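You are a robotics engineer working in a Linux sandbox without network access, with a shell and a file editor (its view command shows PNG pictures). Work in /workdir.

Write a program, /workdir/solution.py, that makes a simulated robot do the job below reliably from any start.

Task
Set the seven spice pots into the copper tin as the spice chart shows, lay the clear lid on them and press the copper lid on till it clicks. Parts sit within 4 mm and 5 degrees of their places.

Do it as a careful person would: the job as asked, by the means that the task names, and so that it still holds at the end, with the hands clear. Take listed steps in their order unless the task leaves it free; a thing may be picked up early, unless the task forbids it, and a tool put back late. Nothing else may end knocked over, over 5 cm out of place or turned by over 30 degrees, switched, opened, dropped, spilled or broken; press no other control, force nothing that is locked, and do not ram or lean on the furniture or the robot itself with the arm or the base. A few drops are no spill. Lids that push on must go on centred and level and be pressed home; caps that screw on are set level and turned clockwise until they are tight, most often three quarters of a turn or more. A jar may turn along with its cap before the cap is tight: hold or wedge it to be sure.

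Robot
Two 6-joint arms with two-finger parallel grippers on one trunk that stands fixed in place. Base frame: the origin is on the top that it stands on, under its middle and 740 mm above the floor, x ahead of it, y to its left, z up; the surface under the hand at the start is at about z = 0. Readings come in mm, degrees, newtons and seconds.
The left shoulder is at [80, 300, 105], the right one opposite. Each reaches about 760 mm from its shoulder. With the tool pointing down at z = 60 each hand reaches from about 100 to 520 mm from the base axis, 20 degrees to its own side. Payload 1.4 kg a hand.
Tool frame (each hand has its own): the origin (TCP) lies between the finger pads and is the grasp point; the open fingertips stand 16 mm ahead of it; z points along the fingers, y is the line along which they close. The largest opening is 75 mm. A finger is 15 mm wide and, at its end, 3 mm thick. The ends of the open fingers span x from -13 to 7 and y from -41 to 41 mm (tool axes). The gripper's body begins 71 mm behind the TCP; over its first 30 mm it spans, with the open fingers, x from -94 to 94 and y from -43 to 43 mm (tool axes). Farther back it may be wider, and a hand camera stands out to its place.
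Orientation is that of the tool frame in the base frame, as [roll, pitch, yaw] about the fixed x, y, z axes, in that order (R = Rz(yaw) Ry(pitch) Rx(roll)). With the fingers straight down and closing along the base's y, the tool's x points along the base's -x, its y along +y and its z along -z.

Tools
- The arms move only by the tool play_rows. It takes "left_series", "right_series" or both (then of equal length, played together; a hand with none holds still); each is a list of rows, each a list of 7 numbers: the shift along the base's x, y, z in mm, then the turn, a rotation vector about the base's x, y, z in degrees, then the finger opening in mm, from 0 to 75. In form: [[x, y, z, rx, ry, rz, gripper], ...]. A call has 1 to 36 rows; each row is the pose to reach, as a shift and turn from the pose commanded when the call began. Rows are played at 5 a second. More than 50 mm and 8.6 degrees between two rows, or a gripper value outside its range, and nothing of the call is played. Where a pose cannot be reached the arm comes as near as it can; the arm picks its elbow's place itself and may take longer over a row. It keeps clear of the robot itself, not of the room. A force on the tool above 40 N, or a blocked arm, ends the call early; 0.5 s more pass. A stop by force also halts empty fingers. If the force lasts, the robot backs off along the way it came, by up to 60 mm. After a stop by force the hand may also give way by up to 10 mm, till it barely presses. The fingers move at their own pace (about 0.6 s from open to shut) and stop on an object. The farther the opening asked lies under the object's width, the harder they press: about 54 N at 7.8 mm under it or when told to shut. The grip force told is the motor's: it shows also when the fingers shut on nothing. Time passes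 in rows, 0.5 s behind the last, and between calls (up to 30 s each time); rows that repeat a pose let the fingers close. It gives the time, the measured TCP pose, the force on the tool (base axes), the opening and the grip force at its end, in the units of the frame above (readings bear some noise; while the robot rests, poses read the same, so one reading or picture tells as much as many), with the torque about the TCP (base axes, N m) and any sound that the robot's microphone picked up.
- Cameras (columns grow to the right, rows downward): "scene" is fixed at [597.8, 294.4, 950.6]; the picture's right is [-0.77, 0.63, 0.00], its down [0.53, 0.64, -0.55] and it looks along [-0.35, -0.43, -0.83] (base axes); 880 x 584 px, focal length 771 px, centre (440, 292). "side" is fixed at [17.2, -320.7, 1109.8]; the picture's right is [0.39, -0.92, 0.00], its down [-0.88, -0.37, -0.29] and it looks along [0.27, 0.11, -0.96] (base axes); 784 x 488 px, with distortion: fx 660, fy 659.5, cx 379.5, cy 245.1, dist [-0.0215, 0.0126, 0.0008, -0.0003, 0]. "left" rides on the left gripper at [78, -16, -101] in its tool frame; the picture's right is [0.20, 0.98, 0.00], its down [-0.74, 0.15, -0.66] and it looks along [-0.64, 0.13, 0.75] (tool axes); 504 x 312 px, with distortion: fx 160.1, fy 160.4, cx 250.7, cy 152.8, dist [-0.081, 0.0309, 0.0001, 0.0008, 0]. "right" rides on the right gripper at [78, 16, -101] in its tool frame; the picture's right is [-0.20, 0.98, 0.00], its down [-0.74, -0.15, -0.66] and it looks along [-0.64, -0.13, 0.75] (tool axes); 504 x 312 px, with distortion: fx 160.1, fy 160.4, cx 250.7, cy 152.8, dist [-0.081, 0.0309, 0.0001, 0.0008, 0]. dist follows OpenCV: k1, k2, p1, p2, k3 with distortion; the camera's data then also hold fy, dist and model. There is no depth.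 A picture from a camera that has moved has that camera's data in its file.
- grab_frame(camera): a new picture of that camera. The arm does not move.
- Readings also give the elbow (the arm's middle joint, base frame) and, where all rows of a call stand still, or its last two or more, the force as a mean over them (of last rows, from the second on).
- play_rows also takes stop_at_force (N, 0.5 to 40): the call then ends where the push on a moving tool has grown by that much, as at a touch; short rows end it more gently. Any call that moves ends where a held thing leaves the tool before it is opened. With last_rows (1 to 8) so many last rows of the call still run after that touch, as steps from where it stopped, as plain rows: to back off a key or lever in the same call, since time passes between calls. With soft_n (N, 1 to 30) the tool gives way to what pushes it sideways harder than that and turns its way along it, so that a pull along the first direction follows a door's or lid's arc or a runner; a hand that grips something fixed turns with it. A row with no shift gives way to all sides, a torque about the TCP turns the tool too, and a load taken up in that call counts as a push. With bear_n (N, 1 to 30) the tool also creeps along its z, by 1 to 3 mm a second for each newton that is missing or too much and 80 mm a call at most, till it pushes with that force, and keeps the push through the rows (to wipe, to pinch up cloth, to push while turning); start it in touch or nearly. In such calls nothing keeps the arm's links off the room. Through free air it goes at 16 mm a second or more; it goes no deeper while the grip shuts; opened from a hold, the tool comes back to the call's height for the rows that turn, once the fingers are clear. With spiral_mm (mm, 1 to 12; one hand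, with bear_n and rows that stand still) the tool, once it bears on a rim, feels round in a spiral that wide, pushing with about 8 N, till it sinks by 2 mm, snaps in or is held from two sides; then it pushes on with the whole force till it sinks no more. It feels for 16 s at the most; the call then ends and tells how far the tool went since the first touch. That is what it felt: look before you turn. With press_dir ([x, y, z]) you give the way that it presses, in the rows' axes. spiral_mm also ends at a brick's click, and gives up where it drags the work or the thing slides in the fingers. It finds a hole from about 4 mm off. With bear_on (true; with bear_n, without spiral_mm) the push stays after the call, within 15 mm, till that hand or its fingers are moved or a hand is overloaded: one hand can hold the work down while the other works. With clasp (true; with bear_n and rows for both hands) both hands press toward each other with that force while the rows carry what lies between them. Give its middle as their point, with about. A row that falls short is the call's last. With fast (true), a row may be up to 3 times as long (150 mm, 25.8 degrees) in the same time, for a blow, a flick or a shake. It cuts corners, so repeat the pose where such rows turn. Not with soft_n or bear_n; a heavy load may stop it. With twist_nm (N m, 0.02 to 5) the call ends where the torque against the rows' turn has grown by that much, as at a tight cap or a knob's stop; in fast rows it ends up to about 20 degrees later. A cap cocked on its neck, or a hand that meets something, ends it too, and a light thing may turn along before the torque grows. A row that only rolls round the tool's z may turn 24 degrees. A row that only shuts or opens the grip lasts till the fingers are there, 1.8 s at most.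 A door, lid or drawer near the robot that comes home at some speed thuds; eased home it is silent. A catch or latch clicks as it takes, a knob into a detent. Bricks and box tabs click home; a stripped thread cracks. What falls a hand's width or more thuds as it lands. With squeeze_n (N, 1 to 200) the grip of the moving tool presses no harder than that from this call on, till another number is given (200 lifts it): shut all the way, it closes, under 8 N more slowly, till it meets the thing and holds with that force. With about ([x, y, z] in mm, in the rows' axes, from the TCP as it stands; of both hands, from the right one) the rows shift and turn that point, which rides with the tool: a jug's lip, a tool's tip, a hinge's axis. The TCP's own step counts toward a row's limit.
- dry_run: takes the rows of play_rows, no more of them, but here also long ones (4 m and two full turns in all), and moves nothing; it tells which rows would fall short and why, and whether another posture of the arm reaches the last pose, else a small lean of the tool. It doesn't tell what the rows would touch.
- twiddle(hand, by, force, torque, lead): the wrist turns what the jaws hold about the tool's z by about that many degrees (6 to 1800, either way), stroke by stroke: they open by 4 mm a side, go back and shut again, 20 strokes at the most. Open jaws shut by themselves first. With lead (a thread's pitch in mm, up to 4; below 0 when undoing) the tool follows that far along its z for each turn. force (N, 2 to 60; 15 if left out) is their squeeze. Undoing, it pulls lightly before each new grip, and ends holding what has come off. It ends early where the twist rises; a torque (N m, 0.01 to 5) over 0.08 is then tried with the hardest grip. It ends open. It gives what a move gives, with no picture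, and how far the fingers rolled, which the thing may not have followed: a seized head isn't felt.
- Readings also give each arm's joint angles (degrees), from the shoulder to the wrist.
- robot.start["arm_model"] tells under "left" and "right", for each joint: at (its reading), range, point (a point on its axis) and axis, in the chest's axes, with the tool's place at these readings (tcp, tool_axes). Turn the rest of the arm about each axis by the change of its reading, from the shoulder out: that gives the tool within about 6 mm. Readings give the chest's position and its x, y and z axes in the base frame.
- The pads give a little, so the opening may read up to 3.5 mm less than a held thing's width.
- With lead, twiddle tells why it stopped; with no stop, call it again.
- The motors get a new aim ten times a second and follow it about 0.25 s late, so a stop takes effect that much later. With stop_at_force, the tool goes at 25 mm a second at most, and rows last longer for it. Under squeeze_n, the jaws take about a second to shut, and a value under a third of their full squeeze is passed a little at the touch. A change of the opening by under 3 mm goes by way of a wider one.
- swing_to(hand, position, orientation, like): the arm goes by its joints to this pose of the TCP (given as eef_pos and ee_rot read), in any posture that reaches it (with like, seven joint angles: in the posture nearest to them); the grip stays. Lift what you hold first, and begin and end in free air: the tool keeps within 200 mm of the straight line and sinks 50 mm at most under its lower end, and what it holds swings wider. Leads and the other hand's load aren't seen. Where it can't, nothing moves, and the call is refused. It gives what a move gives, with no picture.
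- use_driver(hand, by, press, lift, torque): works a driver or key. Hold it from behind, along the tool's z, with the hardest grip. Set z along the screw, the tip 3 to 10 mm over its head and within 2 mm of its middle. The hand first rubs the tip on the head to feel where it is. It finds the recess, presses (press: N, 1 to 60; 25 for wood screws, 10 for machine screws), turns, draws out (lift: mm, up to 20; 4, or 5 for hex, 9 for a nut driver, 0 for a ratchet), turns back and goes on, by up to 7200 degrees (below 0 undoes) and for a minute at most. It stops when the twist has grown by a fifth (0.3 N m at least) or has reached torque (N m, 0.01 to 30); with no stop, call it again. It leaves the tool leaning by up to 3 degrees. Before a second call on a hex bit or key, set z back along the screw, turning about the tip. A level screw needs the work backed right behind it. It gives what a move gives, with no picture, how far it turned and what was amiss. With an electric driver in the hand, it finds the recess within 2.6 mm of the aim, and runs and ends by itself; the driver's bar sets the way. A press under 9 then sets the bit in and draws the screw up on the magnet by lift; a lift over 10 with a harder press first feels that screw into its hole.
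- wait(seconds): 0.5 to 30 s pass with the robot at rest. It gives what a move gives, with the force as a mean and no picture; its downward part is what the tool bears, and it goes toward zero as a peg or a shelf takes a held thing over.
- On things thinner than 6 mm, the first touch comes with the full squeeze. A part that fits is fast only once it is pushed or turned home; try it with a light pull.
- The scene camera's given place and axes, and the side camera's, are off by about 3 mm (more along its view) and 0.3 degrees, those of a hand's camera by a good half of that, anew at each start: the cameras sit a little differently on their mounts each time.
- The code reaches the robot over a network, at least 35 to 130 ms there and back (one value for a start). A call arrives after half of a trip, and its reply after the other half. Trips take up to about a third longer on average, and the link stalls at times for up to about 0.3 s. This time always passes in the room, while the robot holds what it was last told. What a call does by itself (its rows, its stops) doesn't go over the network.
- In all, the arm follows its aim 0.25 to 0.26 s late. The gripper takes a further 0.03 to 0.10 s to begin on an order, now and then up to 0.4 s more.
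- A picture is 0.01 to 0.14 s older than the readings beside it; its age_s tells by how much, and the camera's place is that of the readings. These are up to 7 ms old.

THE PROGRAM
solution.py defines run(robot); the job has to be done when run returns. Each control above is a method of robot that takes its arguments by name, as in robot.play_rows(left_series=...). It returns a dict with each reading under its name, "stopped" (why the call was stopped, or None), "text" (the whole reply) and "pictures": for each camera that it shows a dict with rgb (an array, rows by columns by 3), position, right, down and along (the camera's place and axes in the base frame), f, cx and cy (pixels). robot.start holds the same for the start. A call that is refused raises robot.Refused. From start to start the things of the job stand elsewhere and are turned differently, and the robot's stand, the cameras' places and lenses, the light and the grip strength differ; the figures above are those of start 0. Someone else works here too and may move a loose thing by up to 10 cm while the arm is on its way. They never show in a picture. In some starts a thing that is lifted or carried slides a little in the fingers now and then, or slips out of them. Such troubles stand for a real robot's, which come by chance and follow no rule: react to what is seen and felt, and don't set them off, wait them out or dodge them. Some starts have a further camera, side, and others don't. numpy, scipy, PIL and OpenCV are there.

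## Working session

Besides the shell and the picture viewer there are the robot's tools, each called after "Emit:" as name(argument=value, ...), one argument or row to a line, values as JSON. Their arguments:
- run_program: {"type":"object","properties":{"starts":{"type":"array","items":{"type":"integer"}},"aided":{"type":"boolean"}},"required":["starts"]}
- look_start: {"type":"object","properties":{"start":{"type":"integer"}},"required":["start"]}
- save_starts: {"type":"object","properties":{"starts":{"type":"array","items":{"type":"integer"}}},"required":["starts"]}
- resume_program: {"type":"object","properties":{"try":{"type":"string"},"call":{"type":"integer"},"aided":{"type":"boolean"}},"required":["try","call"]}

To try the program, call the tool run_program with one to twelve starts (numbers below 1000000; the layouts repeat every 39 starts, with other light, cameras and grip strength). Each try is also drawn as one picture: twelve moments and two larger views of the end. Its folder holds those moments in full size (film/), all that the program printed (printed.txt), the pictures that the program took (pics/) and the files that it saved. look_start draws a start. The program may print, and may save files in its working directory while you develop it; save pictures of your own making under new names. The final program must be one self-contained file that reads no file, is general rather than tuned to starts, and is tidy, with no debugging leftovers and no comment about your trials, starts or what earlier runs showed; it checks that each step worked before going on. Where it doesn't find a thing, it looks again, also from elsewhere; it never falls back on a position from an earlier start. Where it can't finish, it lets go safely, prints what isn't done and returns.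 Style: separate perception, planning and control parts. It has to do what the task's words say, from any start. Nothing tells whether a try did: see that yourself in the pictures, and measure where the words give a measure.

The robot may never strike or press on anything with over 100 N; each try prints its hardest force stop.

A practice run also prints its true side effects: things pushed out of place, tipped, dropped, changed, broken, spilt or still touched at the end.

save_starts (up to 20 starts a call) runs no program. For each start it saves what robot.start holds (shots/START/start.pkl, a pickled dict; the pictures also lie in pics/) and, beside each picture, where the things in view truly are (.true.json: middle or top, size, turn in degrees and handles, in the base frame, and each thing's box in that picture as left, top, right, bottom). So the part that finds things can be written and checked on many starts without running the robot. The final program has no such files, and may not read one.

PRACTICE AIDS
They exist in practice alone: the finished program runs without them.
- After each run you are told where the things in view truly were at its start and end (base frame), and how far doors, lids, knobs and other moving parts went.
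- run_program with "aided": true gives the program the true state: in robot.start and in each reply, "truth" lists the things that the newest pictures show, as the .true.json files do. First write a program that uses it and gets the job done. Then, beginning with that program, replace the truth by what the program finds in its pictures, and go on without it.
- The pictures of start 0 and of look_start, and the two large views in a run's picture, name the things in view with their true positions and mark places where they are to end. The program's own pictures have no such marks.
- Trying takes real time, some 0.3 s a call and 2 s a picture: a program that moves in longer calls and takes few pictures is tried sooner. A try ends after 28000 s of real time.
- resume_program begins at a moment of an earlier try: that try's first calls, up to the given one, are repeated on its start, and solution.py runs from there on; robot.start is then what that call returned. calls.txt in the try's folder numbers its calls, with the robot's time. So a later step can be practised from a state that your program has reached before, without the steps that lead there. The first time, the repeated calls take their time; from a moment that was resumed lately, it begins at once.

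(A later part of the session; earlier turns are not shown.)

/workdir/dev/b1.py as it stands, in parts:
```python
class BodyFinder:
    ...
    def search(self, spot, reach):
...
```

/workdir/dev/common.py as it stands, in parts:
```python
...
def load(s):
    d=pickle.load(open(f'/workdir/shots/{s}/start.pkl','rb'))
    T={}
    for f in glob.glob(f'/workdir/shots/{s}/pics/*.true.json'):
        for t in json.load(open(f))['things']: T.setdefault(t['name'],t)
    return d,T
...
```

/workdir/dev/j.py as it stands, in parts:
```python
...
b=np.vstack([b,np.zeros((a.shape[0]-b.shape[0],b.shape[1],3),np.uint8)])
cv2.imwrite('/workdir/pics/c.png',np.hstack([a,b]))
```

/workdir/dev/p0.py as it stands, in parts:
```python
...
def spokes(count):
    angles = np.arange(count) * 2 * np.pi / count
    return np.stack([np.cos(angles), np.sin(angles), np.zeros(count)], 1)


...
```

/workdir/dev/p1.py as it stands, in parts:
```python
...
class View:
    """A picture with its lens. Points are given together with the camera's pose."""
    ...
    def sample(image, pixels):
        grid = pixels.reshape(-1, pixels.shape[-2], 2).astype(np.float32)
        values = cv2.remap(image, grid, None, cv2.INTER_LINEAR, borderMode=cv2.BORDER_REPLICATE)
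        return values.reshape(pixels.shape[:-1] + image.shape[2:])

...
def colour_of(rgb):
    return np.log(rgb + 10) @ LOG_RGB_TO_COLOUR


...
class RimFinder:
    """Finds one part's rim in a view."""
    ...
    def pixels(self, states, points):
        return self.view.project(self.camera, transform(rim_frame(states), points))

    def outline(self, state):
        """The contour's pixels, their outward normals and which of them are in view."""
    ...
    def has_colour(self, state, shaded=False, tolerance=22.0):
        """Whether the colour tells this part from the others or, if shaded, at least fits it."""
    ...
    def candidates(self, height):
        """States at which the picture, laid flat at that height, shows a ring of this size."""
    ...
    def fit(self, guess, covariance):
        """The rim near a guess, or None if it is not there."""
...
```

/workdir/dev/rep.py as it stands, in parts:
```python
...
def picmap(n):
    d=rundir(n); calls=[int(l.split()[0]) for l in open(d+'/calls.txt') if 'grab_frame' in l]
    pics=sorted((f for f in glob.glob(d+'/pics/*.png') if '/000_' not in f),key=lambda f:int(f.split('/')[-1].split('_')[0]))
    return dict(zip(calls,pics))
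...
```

```bash
cd /workdir/dev && cat p3.py p4.py; cat build.sh; cat e10.py; cat tail.py
```

```text
# ======================================================================================
# Control
# ======================================================================================


class Setback(Exception):
    """A step did not work out; it may be tried again after a new look."""


class Impasse(Exception):
    """The job cannot go on."""


class Arm:
    """Moves one hand to true poses."""

    ROWS_PER_CALL = 20  # keeps a call's turn well under half a circle

    def __init__(self, robot, side, scene, planner):
        self.robot, self.side, self.planner = robot, side, planner
        self.readings, self.calibration = scene.readings, scene.calibration
        self.opening = WIDE_OPEN
        self.heard = ""

    def hand(self):
        return self.calibration.hand(self.side)

    def width(self):
        return self.readings.opening(self.side)

    def _series(self, twists):
        return {self.side + "_series": [
            [*map(float, twist[:3]), *map(float, np.degrees(twist[3:])), float(self.opening)]
            for twist in twists]}

    def play(self, twists, **options):
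        """Play rows. Gives whether they ran to their end."""
        self.readings.reply = self.robot.play_rows(**self._series(twists), **options)
        self.heard += str(self.readings.reply.get("heard", ""))
        return not self.readings.reply["stopped"]

    def _follow(self, path, **options):
        origin = self.readings.hand(self.side)
        for stretch in np.array_split(np.array(path), -(-len(path) // self.ROWS_PER_CALL)):
            twists = [twist_between(origin, waypoint) for waypoint in stretch]
            if not self.play(twists + twists[-1:], **options):
                return False
            origin = stretch[-1]
        return True

    def can_reach(self, target):
        origin = self.readings.hand(self.side)
        path = straight_path(origin, self.calibration.reading_for(self.side, target), 20)
        reply = self.robot.dry_run(**self._series([twist_between(origin, p) for p in path]))
        return "fall short" not in reply["text"]

    def move(self, target, step=12.0, **options):
        """Go straight to a pose."""
        reading = self.calibration.reading_for(self.side, target)
        return self._follow(straight_path(self.readings.hand(self.side), reading, step), **options)

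    def travel(self, target, load=None):
        """Go from one raised pose to another."""
        route = self.planner.route(self.side, self.hand(), target, load)
        stops = [self.readings.hand(self.side), *self.calibration.reading_for(self.side, route)]
        self._follow([row for a, b in zip(stops, stops[1:]) for row in straight_path(a, b, 45)])

    def align(self, target, point, tolerance, tries=3):
        """Correct the pose till a point that rides with the hand is right. Gives what is left."""
        for attempt in range(tries + 1):
            hand = self.hand()
            error = transform(target, point[None])[0] - transform(hand, point[None])[0]
            if attempt == tries or (np.linalg.norm(error[:2]) < tolerance and abs(error[2]) < 2.2):
                return np.linalg.norm(error)
            self.move(nudged(hand, 0.85 * twist_between(hand, target)))

    def bear_down(self, force, rows=6, **options):
        self.play(np.zeros((rows, 6)), bear_n=force, press_dir=[0, 0, -1], **options)

    def set_opening(self, opening):
        self.opening = min(opening, WIDE_OPEN)
        if not self.play(np.zeros((2, 6))):
            self.play(np.zeros((2, 6)))


# ======================================================================================
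# The steps of the job
# ======================================================================================


class Job:
    ATTEMPTS = 14
    PUSHES = 4  # for each time that a pot is set down
    GUARD_FORCE = 16.0
    TOLERANCE = 3.8  # of a pot's place, seen from above
    # The tin itself centres the lids, and the click vouches for the copper one: mm, mm, degrees.
    LID_LIMITS = {CLEAR_LID: (5.0, 3.0, 1.8), COPPER_LID: (8.0, 5.0, 3.5)}
    PUSH_RANGE = (2.4, 15.0)  # a pot that stands this far from its place is pushed there

    # Where the hands look for the parts: (x, y toward the arm's own side).
    LOOKOUTS = ((300, 130), (170, 60), (400, 60), (330, 380))
    MORE_LOOKOUTS = ((170, 450), (300, 0), (420, 200), (200, 230), (420, 480), (290, 580),
                     (130, 140), (220, -100), (420, -100))

    def __init__(self, robot):
        self.robot = robot
        kinematics = {side: Kinematics(robot.start, side) for side in SIDES}
        self.scene = Scene(robot, Readings(robot.start), kinematics)
        self.planner = Planner(self.scene, kinematics)
        self.arms = {side: Arm(robot, side, self.scene, self.planner) for side in SIDES}
        self.parked = set()
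        self.hold = None  # on the part that was picked up last
        self.pushes = dict.fromkeys(SHAPES, 0)
        self.to_do = [*CHART, CLEAR_LID, COPPER_LID]

    def carry_out(self):
        self.survey()
        for name in CHART:
            self.put_in_place(name)
            self.to_do.remove(name)
        self.look_at(self.scene.frame(TIN)[:3, 3], height=110)
        self.check_pots()
        for name in (CLEAR_LID, COPPER_LID):
            self.scene.covered = set(self.scene.in_tin()) - set(self.to_do)
            self.put_in_place(name)
            self.to_do.remove(name)

    # ---- taking turns

    def use(self, side):
        """Clear the other arm out of the way and give this one."""
        for other in SIDES:
            if other != side:
                self.park(other)
        self.parked.discard(side)
        return self.arms[side]

    def park(self, side):
        if side not in self.parked:
            self.go_empty(self.arms[side], self.planner.parking(side))
            self.parked.add(side)

    @staticmethod
    def go_empty(arm, target, opening=WIDE_OPEN):
        if arm.hand()[2, 3] < TRAVEL_HEIGHT - 8:
            arm.move(above(arm.hand(), TRAVEL_HEIGHT))
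        arm.opening = opening
        arm.travel(target)

    # ---- finding things

    def sees(self, name, side):
        return name in self.scene.look(side) or name in self.scene.look(side)

    def look_at(self, point, side=None, height=135.0, roll=None):
        views = {s: self.planner.viewpoint(s, point, height, roll)
                 for s in ([side] if side else SIDES)}
        side = min(views, key=lambda s: views[s][1] + (s in self.parked))
        hand, cost = views[side]
        if cost < 4:
            self.go_empty(self.use(side), hand)
            self.scene.look(side)

    def survey(self):
        """Find all parts, and see them from near by, which also calibrates both arms."""
        scene = self.scene
        for camera in scene.fixed_cameras:
            scene.study(camera, self.robot.start["pictures"][camera])
        for side, sign in SIDES.items():
            for x, y in self.LOOKOUTS:
                self.look_at((x, min(y * sign, self.planner.left_bound() - 150)), side)
        for name in SHAPES:
            if name in scene.known - scene.confirmed:
                self.look_at(scene.frame(name)[:3, 3])
        self.find(*SHAPES)

    def find(self, *names):
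        """Look around till the places of these parts are known, first where they last were."""
        scene = self.scene

        def wanted():
            return [name for name in names if name not in scene.known]

        sides = sorted(SIDES, key=lambda side: side in self.parked)
        stations = [((x, y * SIDES[side]), side, height)
                    for points, height in ((self.LOOKOUTS, 125), (self.MORE_LOOKOUTS, 110))
                    for side in sides for x, y in points]
        for more_spots in ([], [], [station[0] for station in stations]):
            for name in names:
                for spot in scene.last_seen[name] + more_spots:
                    if name in wanted():
                        self.inspect(name, spot)
            for count, station in enumerate(stations):
                for camera in scene.fixed_cameras:
                    if wanted() and count % 3 == 0:
                        scene.look(camera)
                if not wanted():
                    return
                self.look_at(*station)
        if wanted():
            raise Impasse("not found: " + ", ".join(wanted()))

    def inspect(self, name, spot):
        """Look for a part near a spot; for a pot from several sides, as it may have toppled."""
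        scene = self.scene

        def focus():
            return scene.frame(name)[:3, 3] if name in scene.known else np.array(spot)

        self.look_at(spot, height=125)
        for least_score in (0.3, 0.42) if name in CHART else ():
            for roll in (-1.75, 0.0, 1.75):
                self.look_at(focus(), roll=roll)
                if name in scene.confirmed and tilt_degrees(scene.frame(name)) < 25:
                    return
            if not scene.find_body(name, focus(), least_score):
                return

    # ---- checking

    def is_in_place(self, name, tolerance=TOLERANCE):
        if not self.scene.known >= {name, TIN}:
            return False
        if name == COPPER_LID and not any(self.clicked(arm) for arm in self.arms.values()):
            return False
        error = self.planner.way_home(name)
        aside, height, tilt = self.LID_LIMITS.get(name, (tolerance, 3.0, 4.0))
        return (np.linalg.norm(error[:2]) < aside and abs(error[2]) < height
                and tilt_degrees(self.scene.frame(name)) < tilt)

    def needs_push(self, name):
        neat, near = (self.is_in_place(name, limit) for limit in self.PUSH_RANGE)
        return name in CHART and near and not neat and self.pushes[name] < self.PUSHES

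    @staticmethod
    def clicked(arm):
        return "snap" in arm.heard or "click" in arm.heard

    def check_pots(self):
        """Go over the pots set so far, as the hand or a later pot may have shifted them."""
        placed = [name for name in CHART if name not in self.to_do]
        for _ in range(3):
            for name in reversed(placed):
                self.put_in_place(name)
            if all(map(self.is_in_place, placed)):
                return
        raise Impasse("the pots do not stay in their places")

    # ---- moving one part

    def put_in_place(self, name):
        for _ in range(self.ATTEMPTS):
            self.find(name, TIN)
            if name in CHART and name in self.to_do and name not in self.scene.in_tin():
                self.check_pots()
            push = self.needs_push(name) and self.planner.push(name)
            try:
                if push:
                    self.push_home(name, push)
                elif self.is_in_place(name):
                    return
                elif self.pick_up(name).regrip:
                    self.put_aside()
                else:
                    self.set_down(name)
            except Setback as setback:
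                print(f"{name}: {setback}")
                self.put_aside()
        if not self.is_in_place(name):
            raise Impasse(f"the {name} does not come to sit in its place")

    def push_home(self, name, push):
        """Slide a pot to its place with the shut fingertips, watching it go."""
        scene, arm = self.scene, self.use(push.side)
        self.pushes[name] += 1

        def by_pot(hand, height=0.0):
            return pose(scene.frame(name)[:3, 3]) @ raised(hand, height)

        def step_down(height, lower):
            scene.look(arm.side)
            if (not scene.known >= {name, TIN} or level_gap(arm.hand(), by_pot(push.start)) > 15
                    or self.planner.way_home(name) @ push.direction < 1.2):
                return False
            arm.align(by_pot(push.start, height), FINGERTIP, 0.8)
            return arm.move(by_pot(push.start, lower), 5, stop_at_force=self.GUARD_FORCE)

        self.go_empty(arm, by_pot(push.start, 45), opening=0)
        if step_down(45, 16) and step_down(16, 0):
            for _ in range(6):
                left = self.planner.way_home(name) @ push.direction
                goal = pose(left * push.direction) @ by_pot(push.touch)
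                nearer = nudged(arm.hand(), 0.75 * twist_between(arm.hand(), goal))
                if left < 0.9 or not arm.move(nearer, 2, stop_at_force=self.GUARD_FORCE):
                    break
                scene.touch(name)
                scene.look(arm.side)
        arm.move(above(arm.hand(), TRAVEL_HEIGHT), 8)
        arm.set_opening(WIDE_OPEN)
        scene.look(arm.side)

    def approach(self, name):
        """Bring a hand over a part and see that it still stands there. Gives how to pick it."""
        scene = self.scene
        for _ in range(self.ATTEMPTS):
            self.find(name, TIN)
            expected = scene.frame(name)
            pick = self.planner.pick(name)
            if pick is None:
                self.look_at(expected[:3, 3])
                continue
            arm = self.use(pick.side)
            self.go_empty(arm, expected @ pick.hover, pick.opening)
            if not self.sees(name, pick.side):
                scene.forget(name)
            elif self.planner.still_fits(name, pick, expected):
                if arm.can_reach(scene.frame(name) @ pick.grasp):
                    return pick
                self.planner.rule_out(pick.side, scene.frame(name) @ pick.grasp)
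        raise Impasse(f"found no way to get a hand to the {name}")

    def pick_up(self, name):
        scene, pick = self.scene, self.approach(name)
        arm, way_up = self.arms[pick.side], twist_between(pick.grasp, pick.hover)
        poised = nudged(pick.grasp, way_up * 22 / max(way_up[2], 22))
        arm.move(scene.frame(name) @ poised)
        if not self.sees(name, pick.side) or level_gap(arm.hand(), scene.frame(name) @ poised) > 10:
            raise Setback("it is no longer under the hand")
        arm.align(scene.frame(name) @ poised, FINGERTIP, 2.0)
        grasp, hover = scene.frame(name) @ pick.grasp, scene.frame(name) @ pick.hover
        if (not arm.move(grasp, 5, stop_at_force=self.GUARD_FORCE)
                or arm.align(grasp, FINGERTIP, 1.0) > 4):
            self.planner.rule_out(pick.side, grasp)
            arm.move(hover)
            raise Setback("the fingers did not get down to it")
        arm.set_opening(0)
        if abs(arm.width() - pick.hold.width + 1.5) > 4:
            arm.set_opening(pick.opening)
            arm.move(hover)
            scene.forget(name)
            raise Setback("the fingers did not shut on it")
        scene.attach(name, pick.side)
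        self.hold, self.pushes[name] = pick.hold, 0
        lifted = nudged(arm.hand(), twist_between(grasp, hover))
        arm.move(raised(arm.hand(), 12), 6)
        arm.move(lifted, 10)
        self.watch_load(name)
        return pick

    def watch_load(self, name):
        """See that a part is still held, and how. Gives the names of the parts seen."""
        arm = self.arms[self.scene.holder[name]]
        if arm.width() < self.hold.width - 8:
            self.scene.forget(name)
            arm.move(above(raised(arm.hand(), 5), TRAVEL_HEIGHT))
            arm.set_opening(WIDE_OPEN)
            raise Setback("it slipped out of the fingers")
        return self.scene.look(arm.side)

    def set_down(self, name, spot=None):
        """Set a held part on a spot, or else in its place in the tin, and let go."""
        scene, shape = self.scene, SHAPES[name]
        arm = self.arms[scene.holder[name]]

        def target():
            return self.planner.aim(name) if spot is None else spot

        def hand_at(height):
            return raised(target() @ stance @ scene.grip(name), height)

        for _ in range(6):
            expected = target()
            stance, cost = self.planner.stance(name, self.hold, expected, in_tin=spot is None)
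            if np.isinf(cost):
                raise Setback("this grip does not reach its place")
            arm.travel(hand_at(carry_lift(shape, expected)), name)
            if TIN not in self.watch_load(name) and spot is None:
                self.find_tin_again(name)
            if level_gap(expected, target()) > 8:
                continue
            if not arm.can_reach(hand_at(0)):
                self.planner.rule_out(arm.side, hand_at(0))
                continue
            if self.lower(name, hand_at, in_tin=spot is None):
                if name != COPPER_LID or spot is not None:
                    arm.move(hand_at(0 if name in CHART else -1), 3, stop_at_force=self.GUARD_FORCE)
                    return self.let_go(name)
                if self.press_home(arm, hand_at):
                    return self.let_go(name)
            arm.move(raised(arm.hand(), carry_lift(shape, scene.frame(name))), 8)
            self.watch_load(name)
        raise Setback("it does not go into its place")

    def lower(self, name, hand_at, in_tin):
        """Bring a held part down in stages, with a look and a correction at each."""
        arm = self.arms[self.scene.holder[name]]
        stages = {CLEAR_LID: (12, 3), COPPER_LID: (15,)}.get(name, (48, 39, 20, 4))
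        for height in stages if in_tin else (5,):
            unhindered = arm.move(hand_at(height), 5, stop_at_force=self.GUARD_FORCE)
            self.watch_load(name)
            on_course = level_gap(arm.hand(), hand_at(height)) < 8
            if not (unhindered and on_course and (TIN in self.scene.known or not in_tin)):
                return False
            foot = np.linalg.inv(self.scene.grip(name)) @ [0, 0, -SHAPES[name].height, 1]
            arm.align(hand_at(height), foot[:3], 1.0)
        return True

    def press_home(self, arm, hand_at):
        """Seat the copper lid over the tin's rim and press. Gives whether it clicked."""
        arm.heard = ""
        arm.move(hand_at(-1), 2, stop_at_force=8)
        on_rim = arm.hand()[2, 3] > hand_at(4.5)[2, 3]
        arm.bear_down(28, **({"spiral_mm": 4} if on_rim else {}))
        if not self.clicked(arm) and arm.hand()[2, 3] < hand_at(1)[2, 3]:
            arm.move(raised(arm.hand(), -6), 1, stop_at_force=10)
        arm.bear_down(2)
        return self.clicked(arm)

    def find_tin_again(self, name):
        """The tin did not show under a held part: unless that hides it, look for it."""
        scene = self.scene
        self.watch_load(name)
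        for camera in (scene.holder[name], *scene.fixed_cameras):
            if TIN not in scene.known:
                scene.look(camera)
        if TIN not in scene.known:
            raise Setback("the tin is not where it was")

    def let_go(self, name):
        arm = self.arms[self.scene.holder[name]]
        self.scene.detach(name)
        arm.set_opening(self.hold.width + (8 if self.hold is RIM_HOLD else 15))
        arm.move(raised(arm.hand(), 22), 5)
        arm.opening = WIDE_OPEN
        arm.move(above(raised(arm.hand(), 20), TRAVEL_HEIGHT))
        self.sees(name, arm.side)

    def put_aside(self):
        """Set whatever is held down on a free spot, or failing that on what lies under it."""
        scene = self.scene
        for name, side in list(scene.holder.items()):
            for spot in self.planner.stopovers(name, self.hold)[:3]:
                try:
                    if name in scene.holder:
                        self.set_down(name, spot)
                except Setback as setback:
                    print(f"{name}: {setback}")
            if name in scene.holder:
                arm = self.arms[side]
                depth = scene.frame(name)[2, 3] - SHAPES[name].height
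                arm.move(raised(arm.hand(), -depth), 4, stop_at_force=8)
                self.let_go(name)

    def withdraw(self):
        self.put_aside()
        for side in SIDES:
            self.park(side)


def run(robot):
    job = Job(robot)
    try:
        job.carry_out()
    except (Impasse, robot.Refused) as trouble:
        print(f"Stopped, {trouble}. Not done: {', '.join(job.to_do)}.")
    finally:
        job.withdraw()
#!/bin/bash
cd /workdir/dev
if [ "$1" = final ]; then cat p0.py p1.py p2.py p3.py p4.py > ../solution.py
else (cat p0.py p1.py p2.py p3.py p4.py watchdog.py; echo "_LIMIT=${1:-500}"; cat tail.py $2) > ../solution.py; fi
python3 -m py_compile ../solution.py
def _drop(j,n,rng,kind):
    sc=j.scene; p=j.pick_up(n); arm=j.arms[p.side]; c=sc.frame(TIN)[:3,3]
    a=np.radians(rng.uniform(60,200)) if kind=='in' else rng.uniform(0,6.28); u=np.array([np.cos(a),np.sin(a),0])
    if kind=='in': pt=c+u*rng.choice([rng.uniform(68,84),rng.uniform(36,48)])
    elif kind=='slot': pt=place_of(n,sc.frame(TIN))[:3,3]+u*rng.uniform(10,24)
    elif kind=='out': pt=c+u*rng.uniform(96,110)
    else: l=sc.frame(COPPER_LID)[:3,3]; pt=l+facing(rng.uniform(-60,60))@unit((c-l)*[1,1,0])*rng.uniform(98,112)
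    tg=pose([pt[0],pt[1],46]); st,_=j.planner.stance(n,j.hold,raised(tg,60),True)
    arm.travel(raised(tg@st@sc.grip(n),60),n); arm.set_opening(75); sc.forget(n); _log('DROP',len(j.robot.log),n,kind,pt)
    return pt
_PLANNED={}
def _pip(o,j,n):
    if not _PLANNED:
        rng=_PLANNED['rng']=np.random.default_rng(int(abs(j.robot.start['pictures']['scene']['position'][0])*100))
        for m,kind in zip(rng.permutation(list(CHART))[:2],rng.permutation(['in','out','lid','slot'])): _PLANNED[str(m)]=str(kind)
    if n in _PLANNED:
        try: _drop(j,n,_PLANNED['rng'],_PLANNED.pop(n))
        except Setback: pass
    return o(j,n)
_wrap(Job,'put_in_place',_pip)


# ---------------- DEV ONLY
import pickle as _pk, time as _tm, traceback as _tb
np.set_printoptions(precision=1,suppress=True,linewidth=220)
_TN={TIN:'copper spice tin',CLEAR_LID:'clear inner lid',COPPER_LID:'copper window lid',**{n:n+' pot' for n in CHART}}
_F=None
def _log(*a): print(*a,file=_F,flush=True)
class _Rec:
    def __init__(s,r): s.r=r; s.start=r.start; s.Refused=r.Refused; s.log=[]; s.truth={}
    def __getattr__(s,k):
        def f(**kw):
            o=getattr(s.r,k)(**kw); s.log.append((k,kw,o))
            s.truth.update({t['name']:t for t in o.get('truth',[])})
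            if k=='play_rows':
                h='left' if 'left_series' in kw else 'right'; r=kw[h+'_series']
                ex=[l.split(';')[0][:110] for l in o['text'].split('\n') if not l.startswith(('left_','right_','chest','clock','stops so')) and 'allow a turn' not in l]
                _log(f'  {len(s.log)} t{o["clock"]} {h[0]} n{len(r)}',np.array(r[-1]),*[f'{a[:4]}{b}' for a,b in kw.items() if 'series' not in a and a!='press_dir'],o[h+'_eef_pos'],'F',o[h+'_ft_force'],'w',o[h+'_gripper_width'],ex or '')
            if k=='dry_run' and 'short' in o['text']: _log('DRY',len(s.log),o['text'][:150])
            return o
        return f
def _wrap(cls,n,fn):
    o=getattr(cls,n); setattr(cls,n,lambda s,*a,**k:fn(o,s,*a,**k))
def _body(s,n,b):
    T=s.robot.truth; x=f' BODY {n} {b._best[0,:3]} ax {b._best[0,3:]} tilt {tilt_degrees(b.frame):.0f} s {b.score:.2f} {[int(100*g.judge(b._best)[0][0]) for g in b._glimpses]}'
    if _TN[n] in T: x+=f' ERR {b._best[0,:3]-s.frame(TIN)[:3,3]+[0,0,23]-(np.array(T[_TN[n]]["centre"])-T[_TN[TIN]]["centre"])} ttilt {T[_TN[n]]["tilt"]}'
    return x
def _bf(o,b,n,*a):
    o(b,n,*a); _log('SEARCH',_body(_J.scene,n,b))
_wrap(BodyFinder,'__init__',_bf)
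def _study(o,s,cam,p):
    k0=set(s.known); r=o(s,cam,p); x=''
    for n in s.holder: x+=f' held {s.belief[n]*[1,1,1,57,57]} off {s.frame(n)[:3,3]-place_of(n,s.frame(TIN))[:3,3]} tilt {tilt_degrees(s.frame(n)):.1f}'
    T=s.robot.truth
    for n in set(s.toppled)-set(s.holder): x+=_body(s,n,s.toppled[n])
    for n in s.holder:
        if _TN[n] in T and _TN[TIN] in T:
            f=s.frame(n); sh=SHAPES[n]; c=f[:3,3]+f[:3,2]*(sh.knob-sh.height)/2-s.frame(TIN)[:3,3]+[0,0,23]
            x+=f' ERR {c-(np.array(T[_TN[n]]["centre"])-T[_TN[TIN]]["centre"])} ttilt {T[_TN[n]]["tilt"]}'
    _log(f'  {len(s.robot.log)} look {cam}',','.join(sorted(n[:3] for n in r)),*([f'LOST {k0-s.known}'] if k0-s.known else []),*[f'NEW {n} {s.belief[n]*[1,1,1,57,57]}' for n in s.known-k0],x); return r
def _plan(o,s,n):
    p=o(s,n)
    if p is None: _log('PLAN none',n); return p
    g=s.scene.frame(n)@p.grasp
    _log('PLAN',n,rim_state(s.scene.frame(n))*[1,1,1,57,57],p.side,p.hold.width,f'cost {p.cost:.1f} lean {np.degrees(np.arcsin(p.grasp[2,0])):.0f} open {p.opening:.0f} q',np.degrees(s.arms[p.side].inverse(g)[0]).round(),'via'*int(p.regrip)); return p
def _offs(s): return ' '.join(f'{n[:3]}{s.frame(n)[:3,3]-place_of(n,s.frame(TIN))[:3,3]}' for n in s.in_tin())
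def _letgo(o,j,n,*a,**k):
    r=o(j,n,*a,**k); _log('LETGO',n,_offs(j.scene),'tin',j.scene.belief[TIN][:3]); return r
def _terr(j,n):
    T=j.robot.truth
    return (np.array(T[_TN[n]]['centre'])-place_of(n,pose(T[_TN[TIN]]['centre']))[:3,3])[:2] if _TN[n] in T and _TN[TIN] in T else ''
def _push(o,j,n,p):
    a=f'PUSH {n} {p.side} dir {p.direction[:2]} est {-j.planner.way_home(n)[:2]} true {_terr(j,n)}'; o(j,n,p); _log(a,f'=> est {-j.planner.way_home(n)[:2]} true {_terr(j,n)}')
def _stance(o,s,n,hold,t,in_tin):
    r,c=o(s,n,hold,t,in_tin)
    if __import__('sys')._getframe(2).f_code.co_name=='set_down':
        h=(t@r@s.scene.grip(n))[None]; _log('STANCE',n,f'head {np.degrees(np.arctan2(r[1,0],r[0,0])):.0f} up {r[2,3]:.0f} tip {tilt_degrees(r):.0f} gaps',np.array([s.clearance(h,hand_points(hold.width+w),[n])[0] for w in (0,RELEASE_GAP)]),'tip',transform(s.scene.grip(n),FINGERTIP[None])[0],f'cost {c:.1f}')
    return r,c
def _init(o,j,r):
    o(j,r); global _J; _J=j
_wrap(Scene,'study',_study);_wrap(Planner,'pick',_plan);_wrap(Job,'push_home',_push);_wrap(Planner,'stance',_stance);_wrap(Job,'let_go',_letgo);_wrap(Job,'__init__',_init)
_sb=Setback.__init__
Setback.__init__=lambda s,*a:(_log('SETBACK',*a),_sb(s,*a))[1]
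_run=run
def run(robot):
    global _F
    _arm_watchdog(_LIMIT); _F=open('log.txt','w'); r=_Rec(robot); t=_tm.time()
    try: _run(r)
    except BaseException: print(_tb.format_exc()[-400:])
    _sg.alarm(0)
    _log('END',_offs(_J.scene))
    _log('mount',*[_J.scene.belief[s,'mount'][:3] for s in SIDES])
    print(f'real {_tm.time()-t:.0f} cpu {_tm.process_time():.0f}')
    if type(robot).__name__!='Replay':
        for k,kw,o in r.log:
            for p in o.get('pictures',{}).values(): p['rgb']=None
        _pk.dump((dict(robot.start),r.log),open('log.pkl','wb'))
```

```bash
cd /workdir/dev && cat ed.py; cat /tmp/a.txt | head -60; ls /workdir/runs | tail -25; cat > t30.py <<'E'
import glob,re,collections,numpy as np
W=collections.defaultdict(list)
for f in sorted(glob.glob('/workdir/runs/0[23]*/log.txt')):
    L=open(f).read().split('\n'); cur=None
    for i,l in enumerate(L):
        m=re.match(r'PLAN (.+?) \[(.*?)\] (left|right) ([\d.]+)?',l)
        if m: cur=(m.group(1),m.group(4),m.group(2))
        m=re.search(r' n2 \[0\. 0\. 0\. 0\. 0\. 0\. 0\.\].* w ([\d.]+)',l)
        if m and cur:
            W[(cur[0] if 'lid' in cur[0] else 'pot',cur[1])].append((float(m.group(1)),f.split('/')[3],cur[0])); cur=None
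for k,v in W.items():
    v.sort(); a=np.array([x[0] for x in v]); print(k,len(a),np.percentile(a,[0,1,10,50,90,99,100]).round(1),v[-6:])
E
python3 t30.py
```

```text
def sub(f,a,b):
    s=open(f).read(); assert s.count(a)==1,(f,s.count(a),a); open(f,'w').write(s.replace(a,b))
no part at grasp 112
31_20 ++++++-+++++-(65:0.58)+++---------------------(61:0.65)-(61:0.62)-(61:0.72)--(61:0.68)-(61:0.56)------(43:0.61)-----(43:0.61)-------
30_58 ++++++++++++++-(1:0.60)+++++-++++-++++++++
30_64 ++++++++++++++++++++++-++-+
30_49 +--++++++-(1:0.56)++++++++++++++-(2:0.57)++
029_start26
029_start28
029_start31
029_start35
029_start38
030_start40
030_start43
030_start46
030_start49
030_start52
030_start55
030_start58
030_start61
030_start64
030_start67
031_start1
031_start12
031_start14
031_start20
031_start25
031_start31
031_start33
031_start38
031_start4
031_start8
('pot', None) 336 [53.3 53.4 53.7 54.2 54.6 54.9 55. ] [(54.8, '030_start55', 'turmeric'), (54.9, '025_start4', 'chilli'), (54.9, '025_start4', 'mustard'), (54.9, '028_start15', 'mustard'), (55.0, '028_start20', 'mustard'), (55.0, '030_start46', 'mustard')]
('clear lid', None) 46 [21.  21.  21.1 21.3 21.4 21.5 21.5] [(21.4, '028_start20', 'clear lid'), (21.4, '028_start9', 'clear lid'), (21.4, '030_start55', 'clear lid'), (21.4, '030_start67', 'clear lid'), (21.5, '028_start8', 'clear lid'), (21.5, '030_start43', 'clear lid')]
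('copper lid', None) 41 [21.3 21.3 21.4 21.6 21.8 21.8 21.8] [(21.8, '028_start17', 'copper lid'), (21.8, '028_start17', 'copper lid'), (21.8, '028_start9', 'copper lid'), (21.8, '030_start43', 'copper lid'), (21.8, '030_start49', 'copper lid'), (21.8, '030_start67', 'copper lid')]
('pot', '55.6') 84 [53.4 53.6 53.7 54.2 54.7 55.2 56.9] [(54.8, '031_start12', 'salt'), (54.8, '031_start14', 'cumin'), (54.8, '031_start14', 'mustard'), (54.8, '031_start8', 'chilli'), (54.8, '031_start8', 'salt'), (56.9, '031_start20', 'chilli')]
('pot', '54.6') 14 [52.8 52.8 52.9 53.6 57.2 57.7 57.7] [(53.8, '031_start20', 'chilli'), (54.0, '031_start25', 'salt'), (54.0, '031_start4', 'dry mango'), (56.7, '031_start38', 'salt'), (57.4, '031_start38', 'salt'), (57.7, '031_start38', 'salt')]
('clear lid', '22.0') 7 [21.2 21.2 21.2 21.3 21.5 21.6 21.6] [(21.2, '031_start33', 'clear lid'), (21.3, '031_start1', 'clear lid'), (21.3, '031_start4', 'clear lid'), (21.4, '031_start14', 'clear lid'), (21.5, '031_start8', 'clear lid'), (21.6, '031_start25', 'clear lid')]
('copper lid', '22.0') 7 [21.4 21.4 21.5 21.6 21.6 21.6 21.6] [(21.5, '031_start8', 'copper lid'), (21.6, '031_start1', 'copper lid'), (21.6, '031_start14', 'copper lid'), (21.6, '031_start25', 'copper lid'), (21.6, '031_start33', 'copper lid'), (21.6, '031_start4', 'copper lid')]
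```

```bash
cd /workdir/dev && sed -n 1,75p ../runs/031_start12/log.txt | cut -c1-210; ls ../runs/031_start12/pics | head -30; cat t4.py; cat t27.py
```

```text
  0 look scene chi,cle,dry,fen,mus,sal,tin,tur NEW mustard [110.3 -76.7  41.5  -0.6  -0.9] NEW tin [286.6   4.9  56.    0.    0. ] NEW fennel [442.6 167.1  46.   -0.   -0. ] NEW clear lid [315.3 379.8  14.   -0
  0 look side chi,cle,dry,fen,mus,tin,tur 
  1 t3.2 l n6 [-128.5   66.4   62.8    2.6  -13.9   18.2   75. ] [271.5, 365.6, 186.6] F [1.5, 0.3, 0.9] w 75.0 
  2 t6.3 r n12 [-92.3 191.1   5.6  -0.6  -0.   72.2  75. ] [307.1, -105.7, 137.0] F [1.6, 0.8, -0.1] w 75.0 
  3 look right chi,cum,mus,sal,tin NEW cumin [ 365.3 -145.7   45.9    0.     0. ] 
  4 t8.6 r n5 [-130.3   81.6   -2.7    4.    -1.1   -2.6   75. ] [176.8, -26.3, 134.2] F [1.3, 2.8, 1.4] w 75.0 
  5 look right cum,dry,mus,tin 
  6 t11.1 r n8 [250.1  -9.9   8.7  10.7  -8.6 -31.   75. ] [429.5, -34.9, 141.6] F [-3.1, -2.8, -1.5] w 75.0 
  7 look right chi,cle,fen,sal,tin,tur 
  8 t14.3 r n11 [ -66.9 -360.4   -7.8   -2.6   14.   -53.6   75. ] [358.2, -394.6, 135.7] F [-1.8, 1.1, -1.9] w 75.0 
  9 look right chi 
  10 t16.0 r n4 [-81.2 -37.8  54.5  -6.4 -13.1 -14.   75. ] [276.5, -430.6, 188.7] F [-0.1, -0.9, 2.5] w 75.0 
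  11 t19.7 l n15 [  36.4 -259.1  -49.9    7.3   13.9  -90.3   75. ] [306.6, 104.5, 135.9] F [-2.0, 1.2, -0.1] w 75.0 
  12 look left dry,fen,mus,sal,tin,tur 
  13 t21.9 l n5 [-121.5  -76.5   -0.9   -0.5    0.3    3.9   75. ] [184.7, 29.5, 135.5] F [-2.0, 1.3, -0.7] w 75.0 
  14 look left dry,fen,mus,sal,tin,tur 
  15 t24.4 l n8 [243.    8.4   1.1 -10.   -8.2  31.   75. ] [427.4, 37.4, 135.2] F [-3.1, 3.2, -2.4] w 75.0 
  16 look left chi,cum,fen,sal,tin 
  17 t27.2 l n9 [-64.3 297.9  -1.6   3.7  12.4  41.6  75. ] [366.0, 333.9, 132.2] F [-0.5, -0.6, 0.1] w 75.0 
  18 look left cle,fen,tur 
  19 look scene chi,cle,cop,dry,fen,mus,sal,tin,tur NEW copper lid [ 226.3 -313.6   36.5    0.     0. ] 
PLAN salt [426.9  27.5  45.9  -0.   -0. ] right 55.6 cost 0.2 lean 20 open 75 q [43. 43. 62. 57. 98. 23.] 
  20 t30.5 l n4 [-89.   25.6  53.9   3.2 -14.   11.6  75. ] [274.7, 360.2, 185.3] F [1.4, 0.8, 0.4] w 75.0 
  21 t34.1 r n14 [148.8 469.8 -68.4   1.8  -6.6  49.8  75. ] [429.5, 38.3, 122.5] F [-2.1, -2.7, -0.9] w 75.0 
  22 look right fen,sal 
  24 t36.0 r n5 [ -4.4   1.9 -40.7  -0.5   0.8   0.7  75. ] [423.6, 36.9, 78.4] F [2.1, 1.9, 1.2] w 75.0 
  25 look right fen,tur 
  26 look right fen,tur LOST {'salt'} 
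SETBACK it is no longer under the hand
  27 t38.3 r n4 [-0.1 -0.4 31.   0.   0.   0.  75. ] [424.2, 37.8, 112.5] F [-2.9, -3.0, -1.3] w 75.0 
  28 t40.1 r n5 [-32.9 -29.7  21.2   0.2  -3.4  24.   75. ] [390.8, 8.3, 130.2] F [2.3, 1.5, 1.0] w 75.0 
  29 look right cle,tin,tur 
  30 t43.0 r n9 [ 45.9 -16.9  11.6  -3.3  -3.9  53.7  75. ] [438.0, -8.7, 146.3] F [-3.0, -1.8, -2.3] w 75.0 
  31 look right dry,fen,tin 
  32 t46.0 r n9 [-45.6  15.7  -3.5   3.8   4.  -54.   75. ] [391.0, 6.9, 139.4] F [1.9, 2.6, 1.3] w 75.0 
  33 look right cle,fen,tin,tur 
  34 t49.1 r n9 [-14.4  46.2   1.7   3.2   3.7 -54.   75. ] [376.9, 54.2, 143.5] F [-0.2, -1.2, -0.9] w 75.0 
  35 look right chi,cum,fen,tin 
SEARCH  BODY salt [426.9  27.6  28.6] ax [-0. -0.  1.] tilt 1 s 1.05 [105, 99, 107, 108] ERR [0.5 0.1 0.9] ttilt 0
  36 t63.9 r n17 [ 59.2 -62.   -2.8  -7.6  -7.  107.5  75. ] [436.3, -8.8, 140.1] F [-3.6, -1.6, -1.0] w 75.0 
  37 look right dry,fen,sal,tin 
PLAN salt [427.1  26.9  46.3  -0.   -1.7] right 55.6 cost 0.2 lean 20 open 75 q [ 43.  42.  62.  58. 101.  35.] 
  38 t69.0 r n14 [-10.6  48.3 -20.8   6.1   8.7 -89.2  75. ] [424.8, 40.0, 119.8] F [-2.9, -3.5, -2.0] w 75.0 
  39 look right chi,cum,fen 
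  40 look right chi,cum,fen LOST {'salt'} 
  41 t71.9 r n7 [-32.4 -32.7  12.9  -3.6  -4.8  35.3  75. ] [392.4, 5.7, 130.2] F [2.6, 2.5, 1.0] w 75.0 
  42 look right cle,sal,tin,tur NEW salt [427.6  28.4  44.2  -4.8  -0.8] 
  43 t74.9 r n9 [ 46.  -13.4  10.8  -3.5  -3.5  54.2  75. ] [439.7, -6.1, 144.0] F [-3.0, -2.5, -2.6] w 75.0 
  44 look right dry,fen,sal,tin 
PLAN salt [426.7  27.5  46.   -0.   -0. ] right 55.6 cost 0.2 lean 20 open 75 q [43. 43. 62. 57. 98. 23.] 
  45 t79.4 r n13 [-14.   45.8 -24.3   3.7   6.9 -77.6  75. ] [424.2, 39.6, 116.5] F [3.2, 3.2, 1.1] w 75.0 
  46 look right fen,tur 
  47 look right fen,tur LOST {'salt'} 
  48 t81.7 r n5 [-32.1 -31.4  16.9  -0.9  -3.8  23.2  75. ] [392.2, 7.6, 132.6] F [1.6, 1.8, 0.7] w 75.0 
  49 look right cle,tin,tur 
  50 t84.8 r n9 [ 45.3 -16.2   8.4  -3.8  -3.5  54.2  75. ] [439.4, -8.3, 144.4] F [-4.1, -2.3, -1.4] w 75.0 
  51 look right dry,fen,tin 
  52 t87.9 r n9 [-46.4  15.9  -1.6   3.8   4.3 -53.7  75. ] [391.6, 8.1, 140.7] F [3.5, 2.4, 1.2] w 75.0 
  53 look right cle,sal,tin,tur NEW salt [428.   29.2  44.1  -2.7  -1.3] 
  54 t90.8 r n9 [-13.2  46.8   0.1   2.9   3.2 -54.4  75. ] [378.3, 55.2, 142.3] F [1.5, 2.3, 1.2] w 75.0 
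  55 look right chi,cum,fen,sal,tin 
PLAN salt [426.1  28.4  46.   -0.   -0. ] right 55.6 cost 0.2 lean 20 open 75 q [43. 43. 62. 57. 98. 24.] 
  56 t94.1 r n6 [ 45.9 -13.5 -22.6  -2.3   0.3  30.4  75. ] [424.9, 41.3, 121.2] F [1.0, 1.4, 0.1] w 75.0 
  57 look right fen,sal 
  59 t96.0 r n5 [  0.1  -0.4 -39.2   0.1  -0.1  -0.   75. ] [423.2, 40.7, 78.5] F [2.6, 4.0, 1.2] w 75.0 
  60 look right fen,sal,tur 
  61 t97.2 r n2 [ 1.8  0.3  3.5  0.5 -0.6 -0.  75. ] [425.3, 41.6, 82.1] F [2.4, 2.5, 1.2] w 75.0 
  62 t99.0 r n6 [ -0.1  -0.4 -21.5  -0.1  -0.    0.   75. ] stop16.0 [425.2, 41.0, 60.1] F [2.5, 3.5, -0.2] w 75.0 
  63 t100.8 r n2 [0. 0. 0. 0. 0. 0. 0.] [425.3, 41.4, 60.5] F [-1.5, -1.9, 0.0] w 54.8 
  64 t102.0 r n3 [ 0.  -0.1 12.   0.   0.   0.   0. ] [426.1, 42.2, 73.2] F [0.9, 0.4, 0.4] w 54.8 
  65 t103.8 r n6 [-0.6 -1.1 47.3 -0.3  0.2 -0.1  0. ] [424.9, 40.2, 120.9] F [-1.6, -1.1, -1.2] w 54.8 
  66 look right fen,sal  held [ 1.2  0.  -7.2 19.9 -0. ] off [142.8  25.   57.6] tilt 0.4 ERR [-0.1  0.1 -0.4] ttilt 0
STANCE salt head 30 up 0 tip 0 gaps [47.9 41.9] tip [ 0.  -0.  -9.4] cost 0.0
  67 t105.8 r n5 [-145.3  -23.6   -1.5   -0.3    0.3   12.2    0. ] [278.7, 12.3, 116.4] F [0.9, 1.8, -0.3] w 54.8 
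  68 look right chi,cum,dry,sal,tin,tur  held [ 1.3  0.  -7.1 19.8 -0. ] off [-2.  -6.  53.4] tilt 0.9 ERR [-1.2 -1.2  1.4] ttilt 1
000_left.json
000_left.png
000_right.json
000_right.png
000_scene.json
000_scene.png
000_side.json
000_side.png
004_right.json
004_right.png
006_right.json
006_right.png
008_right.json
008_right.png
011_right.json
011_right.png
015_left.json
015_left.png
017_left.json
017_left.png
019_left.json
019_left.png
022_left.json
022_left.png
023_scene.json
023_scene.png
027_right.json
027_right.png
030_right.json
030_right.png
# event replay of a run through the current Scene
import sys,types,time
from rep import *
import os
exec(open(os.environ.get('P0','p0.py')).read().replace(*os.environ.get('R1','a=a').split('=')).replace(*os.environ.get('R2','a=a').split('='))+open(os.environ.get('P1','p1.py')).read())
np.set_printoptions(precision=1,suppress=True,linewidth=200)
TN={TIN:'copper spice tin',CLEAR_LID:'clear inner lid',COPPER_LID:'copper window lid',**{n:n+' pot' for n in CHART}}
def centre(sc,n):
    f=sc.frame(n); s=SHAPES[n]; return f[:3,3]+f[:3,2]*(s.knob-s.height)/2
def replay(run,cb,upto=9999):
    d,log=loadrun(run); rd=Readings(d); sc=Scene(types.SimpleNamespace(start=d),rd,{s:Kinematics(d,s) for s in SIDES})
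    T={t['name']:t for t in d.get('truth',[])}
    for c in sc.fixed_cameras: sc.study(c,d['pictures'][c])
    shut={'left':False,'right':False}
    for i,(k,kw,o) in enumerate(log[:upto]):
        T.update({t['name']:t for t in o.get('truth',[])})
        if k=='play_rows':
            h='left' if 'left_series' in kw else 'right'; g=kw[h+'_series'][-1][6]; held=[n for n in sc.holder if sc.holder[n]==h]
            if g>0 and held:
                sc.detach(held[0])
                if held[0]==CLEAR_LID and CLEAR_LID in sc.in_tin(): sc.covered|=set(CHART)
            rd.reply=o
            if g==0 and held and rd.opening(h)<10: sc.forget(held[0])
            if g==0 and not shut[h] and rd.opening(h)>10 and sc.known-{TIN}:
                n=min(sc.known-{TIN},key=lambda n:level_gap(sc.frame(n),sc.calibration.hand(h)))
                if level_gap(sc.frame(n),sc.calibration.hand(h))<25: sc.attach(n,h); sc.covered|=set(CHART) if n not in CHART else set()
                else: print('no part at grasp',i+1)
            shut[h]=g==0
            if g==0 and rd.opening(h)<5 and 'stop_at_force' in kw and np.abs(kw[h+'_series'][-1][2])<5 and sc.calibration.hand(h)[2,3]<68 and sc.in_tin():
                hd=sc.calibration.hand(h); tp=pose(transform(hd,FINGERTIP[None])[0]+8*unit(np.array(kw[h+'_series'][-1][:3])))
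                sc.touch(min(sc.in_tin(),key=lambda n:level_gap(sc.frame(n),tp)))
        elif k=='grab_frame':
            c=kw['camera']; seen=sc.study(c,o['pictures'][c]); cb(i+1,c,sc,seen,T,o['pictures'][c])
    return sc
if __name__=='__main__':
    out=[]
    for run in sys.argv[2:]:
        def cb(i,c,sc,seen,T,pic):
            if c not in SIDES or i<24 or TIN not in sc.known: return
            v=View(pic); sc._hide_gripper(c,v); cam=sc.calibration.camera(c,v)[0]
            for n in CHART:
                t=T.get(TN[n])
                if n in sc.covered or not t or t['tilt']>0: continue
                if n in sc.holder:
                    if t['tilt']>0: continue
                    st=rim_state(sc.frame(n)); bl=[]
                else:
                    st=np.r_[np.array(t['centre'])-T[TN[TIN]]['centre']+centre(sc,TIN),0,0]
                    if n in sc.known and np.abs(st-sc.belief[n])[:2].max()<8: st=sc.belief[n]
                    bl=sc.parts(but=[n])
                st[2]=t['centre'][2]+18; st[3:]=0
                f=RimFinder(v,cam,n,bl)
                if f.pixel_size(st)<1.4 and f.in_view(st)>0.7: out.append((run,i,n,n in sc.holder,st,cam,[([k for k in SHAPES if SHAPES[k] is s][0],fr) for s,fr in bl],v.free.astype(np.uint8),pic))
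        replay(run,cb)
    pickle.dump(out,open(sys.argv[1],'wb')); print(len(out))
from t4 import *
for run in sys.argv[1:]:
    out=[]; ot=Scene._track
    def tr(s,n,cam,v):
        r=ot(s,n,cam,v)
        if n=='salt' and n in s.in_tin() and not s.covered and cam in SIDES:
            f=s._finder(n,cam,v)[0]; g=s.belief[n]
            if r: out.append('+')
            elif f.in_view(g)>0.55 and f.pixel_size(g)<2:
                out.append('-')
                for ring in f.candidates(50):
                    if level_gap(rim_frame(ring),s.frame(TIN))<66 and f.has_colour(ring,tolerance=40) and f.in_view(ring)>0.6:
                        si=f.fit(ring,np.diag(np.array([3,3,1.5,.02,.02])**2))
                        if si: out.append(f'({np.linalg.norm(si.state[:2]-g[:2]):.0f}:{si.support:.2f})')
        return r
    Scene._track=tr; replay(run,lambda *a:0,330); Scene._track=ot
    print(run,''.join(out),flush=True)
```

```bash
cd /workdir/dev && cat rep.py | head -40; cat v.py; cat ../runs/031_start12/pics/027_right.json | head -c 700; ls ../runs/031_start12/pics | sed -n 26,70p | grep png | tr '\n' ' '; ls *.pkl -la
```

```text
import glob,pickle,cv2,numpy as np
def rundir(n): a=str(n).split("_"); return glob.glob(f"/workdir/runs/{int(a[0]):03d}_start"+(a[1] if len(a)>1 else "*"))[0]
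def picmap(n):
    d=rundir(n); calls=[int(l.split()[0]) for l in open(d+'/calls.txt') if 'grab_frame' in l]
    pics=sorted((f for f in glob.glob(d+'/pics/*.png') if '/000_' not in f),key=lambda f:int(f.split('/')[-1].split('_')[0]))
    return dict(zip(calls,pics))
def loadrun(n):
    start,log=pickle.load(open(rundir(n)+'/log.pkl','rb')); pm=picmap(n)
    for i,(k,kw,o) in enumerate(log):
        if k=='grab_frame': o['pictures'][kw['camera']]['rgb']=cv2.imread(pm[i+1])[...,::-1]
    return start,log
import sys
from rep import *
pm=picmap(sys.argv[1]); out=sys.argv[2]; sc=float(sys.argv[3]); cols=int(sys.argv[4]); ims=[]
for n in sys.argv[5:]:
    f=pm[int(n)]; im=cv2.imread(f)
    if sc<0 and im.shape[1]==504: im=cv2.resize(im[30:230,112:392],None,fx=-sc,fy=-sc,interpolation=cv2.INTER_CUBIC)
    else: im=cv2.resize(im,(int(504*sc),int(312*sc)),interpolation=cv2.INTER_CUBIC)
    cv2.putText(im,n+' '+f.split('_')[-1][:-4],(5,15),0,0.5,(0,255,255),1); ims.append(im)
while len(ims)%cols: ims.append(0*ims[0])
cv2.imwrite('/workdir/pics/'+out+'.png',np.vstack([np.hstack(ims[i:i+cols]) for i in range(0,len(ims),cols)]))
{"position": [316.5, 14.3, 179.2], "right": [-0.16, 0.9807, 0.1122], "down": [0.4206, -0.0351, 0.9066], "along": [0.893, 0.1923, -0.4069], "f": 160.1, "cx": 250.7, "cy": 152.8, "fy": 160.4, "dist": [-0.081, 0.0309, 0.0001, 0.0008, 0], "model": "radial", "age_s": 0.038}023_scene.png 027_right.png 030_right.png 031_right.png 035_right.png 037_right.png 040_right.png 042_right.png 045_right.png 048_right.png 049_right.png 051_right.png 054_right.png 056_right.png 057_right.png 060_right.png 062_right.png 065_right.png 067_right.png 070_right.png 073_right.png 080_right.png 082_right.png -rw-r--r-- 1 agent agent  1798343 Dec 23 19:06 cal.pkl
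-rw-r--r-- 1 agent agent  3660273 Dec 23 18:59 log.pkl
-rw-r--r-- 1 agent agent 76735145 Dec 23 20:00 s1.pkl
-rw-r--r-- 1 agent agent 72342266 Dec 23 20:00 s2.pkl
```

```bash
cd /workdir/dev && cat > t31.py <<'E'
from t4 import *
import json
pm=picmap('31_12'); ims=[]
for c in (22,25,29,31,33,35,39,46,49,51,57,60):
    p=json.load(open(pm[c][:-4]+'.json')); p['rgb']=cv2.imread(pm[c])[...,::-1]; v=View(p); f=RimFinder(v,v.nominal,'salt')
    rings=[r for r in f.candidates(46) if np.linalg.norm(r[:2]-[427,27])<30]
    if not rings: print(c,'none'); continue
    g=rings[0]; s=f.fit(g,np.diag(np.array([4,4,4,.08,.08])**2)); st=s.state if s else g
    patch=np.vstack([spokes(16)*r for r in np.linspace(2,13,4)])-[0,0,4]
    col=colour_of(np.median(v.sample(v.rgb,f.pixels(st,patch)),0))
    print(c,g[:2],st*[1,1,1,57,57],s and round(s.support,2),f.has_colour(st),f.has_colour(st,True),np.array2string(col,precision=3))
    px=f.outline(st)[0]; m=px.mean(0).astype(int); im=cv2.copyMakeBorder(p['rgb'][...,::-1].copy(),50,50,50,50,0)[m[1]:m[1]+100,m[0]:m[0]+100]
    im=cv2.resize(im,None,fx=3,fy=3,interpolation=cv2.INTER_CUBIC)
    for q in px[::2]: cv2.circle(im,tuple(((q-m+50.5)*3).astype(int)),1,(0,0,255),-1)
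    cv2.putText(im,str(c),(5,15),0,.5,(0,255,255)); ims.append(im)
while len(ims)%4: ims.append(0*ims[0])
cv2.imwrite('/workdir/pics/c.png',np.vstack([np.hstack(ims[i:i+4]) for i in range(0,len(ims),4)]))
E
OMP_NUM_THREADS=1 timeout 300 python3 t31.py
```

```text
22 [439.5  47. ] [438.8  47.3  46.7  -1.1   0.3] 0.56 True True [0.039 0.09  5.119]
25 [432.  44.] [432.  44.  46.   0.   0.] None True True [0.036 0.082 5.148]
29 [438.  53.] [438.  53.  46.   0.   0.] None True True [0.036 0.086 5.171]
31 [436.5  53. ] [436.5  53.   46.    0.    0. ] None True True [0.033 0.081 5.348]
33 [421.5  38. ] [421.5  38.   46.    0.    0. ] None False True [0.146 0.154 4.344]
35 [435.  50.] [435.  50.  46.   0.   0.] None True True [0.039 0.085 5.159]
39 [436.5  48.5] [436.5  48.5  46.    0.    0. ] None True True [0.033 0.082 5.16 ]
46 [439.5  50. ] [439.5  50.   46.    0.    0. ] None True True [0.034 0.088 5.165]
49 [438.  53.] [438.3  51.8  45.1   1.8   1.1] 0.58 True True [0.037 0.084 5.259]
51 [435.   51.5] [435.   51.5  46.    0.    0. ] None True True [0.035 0.079 5.238]
57 [439.5  47. ] [439.5  47.   46.    0.    0. ] None True True [0.034 0.087 5.046]
60 [433.5  42.5] [433.5  42.5  46.    0.    0. ] None True True [0.035 0.082 5.097]
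```

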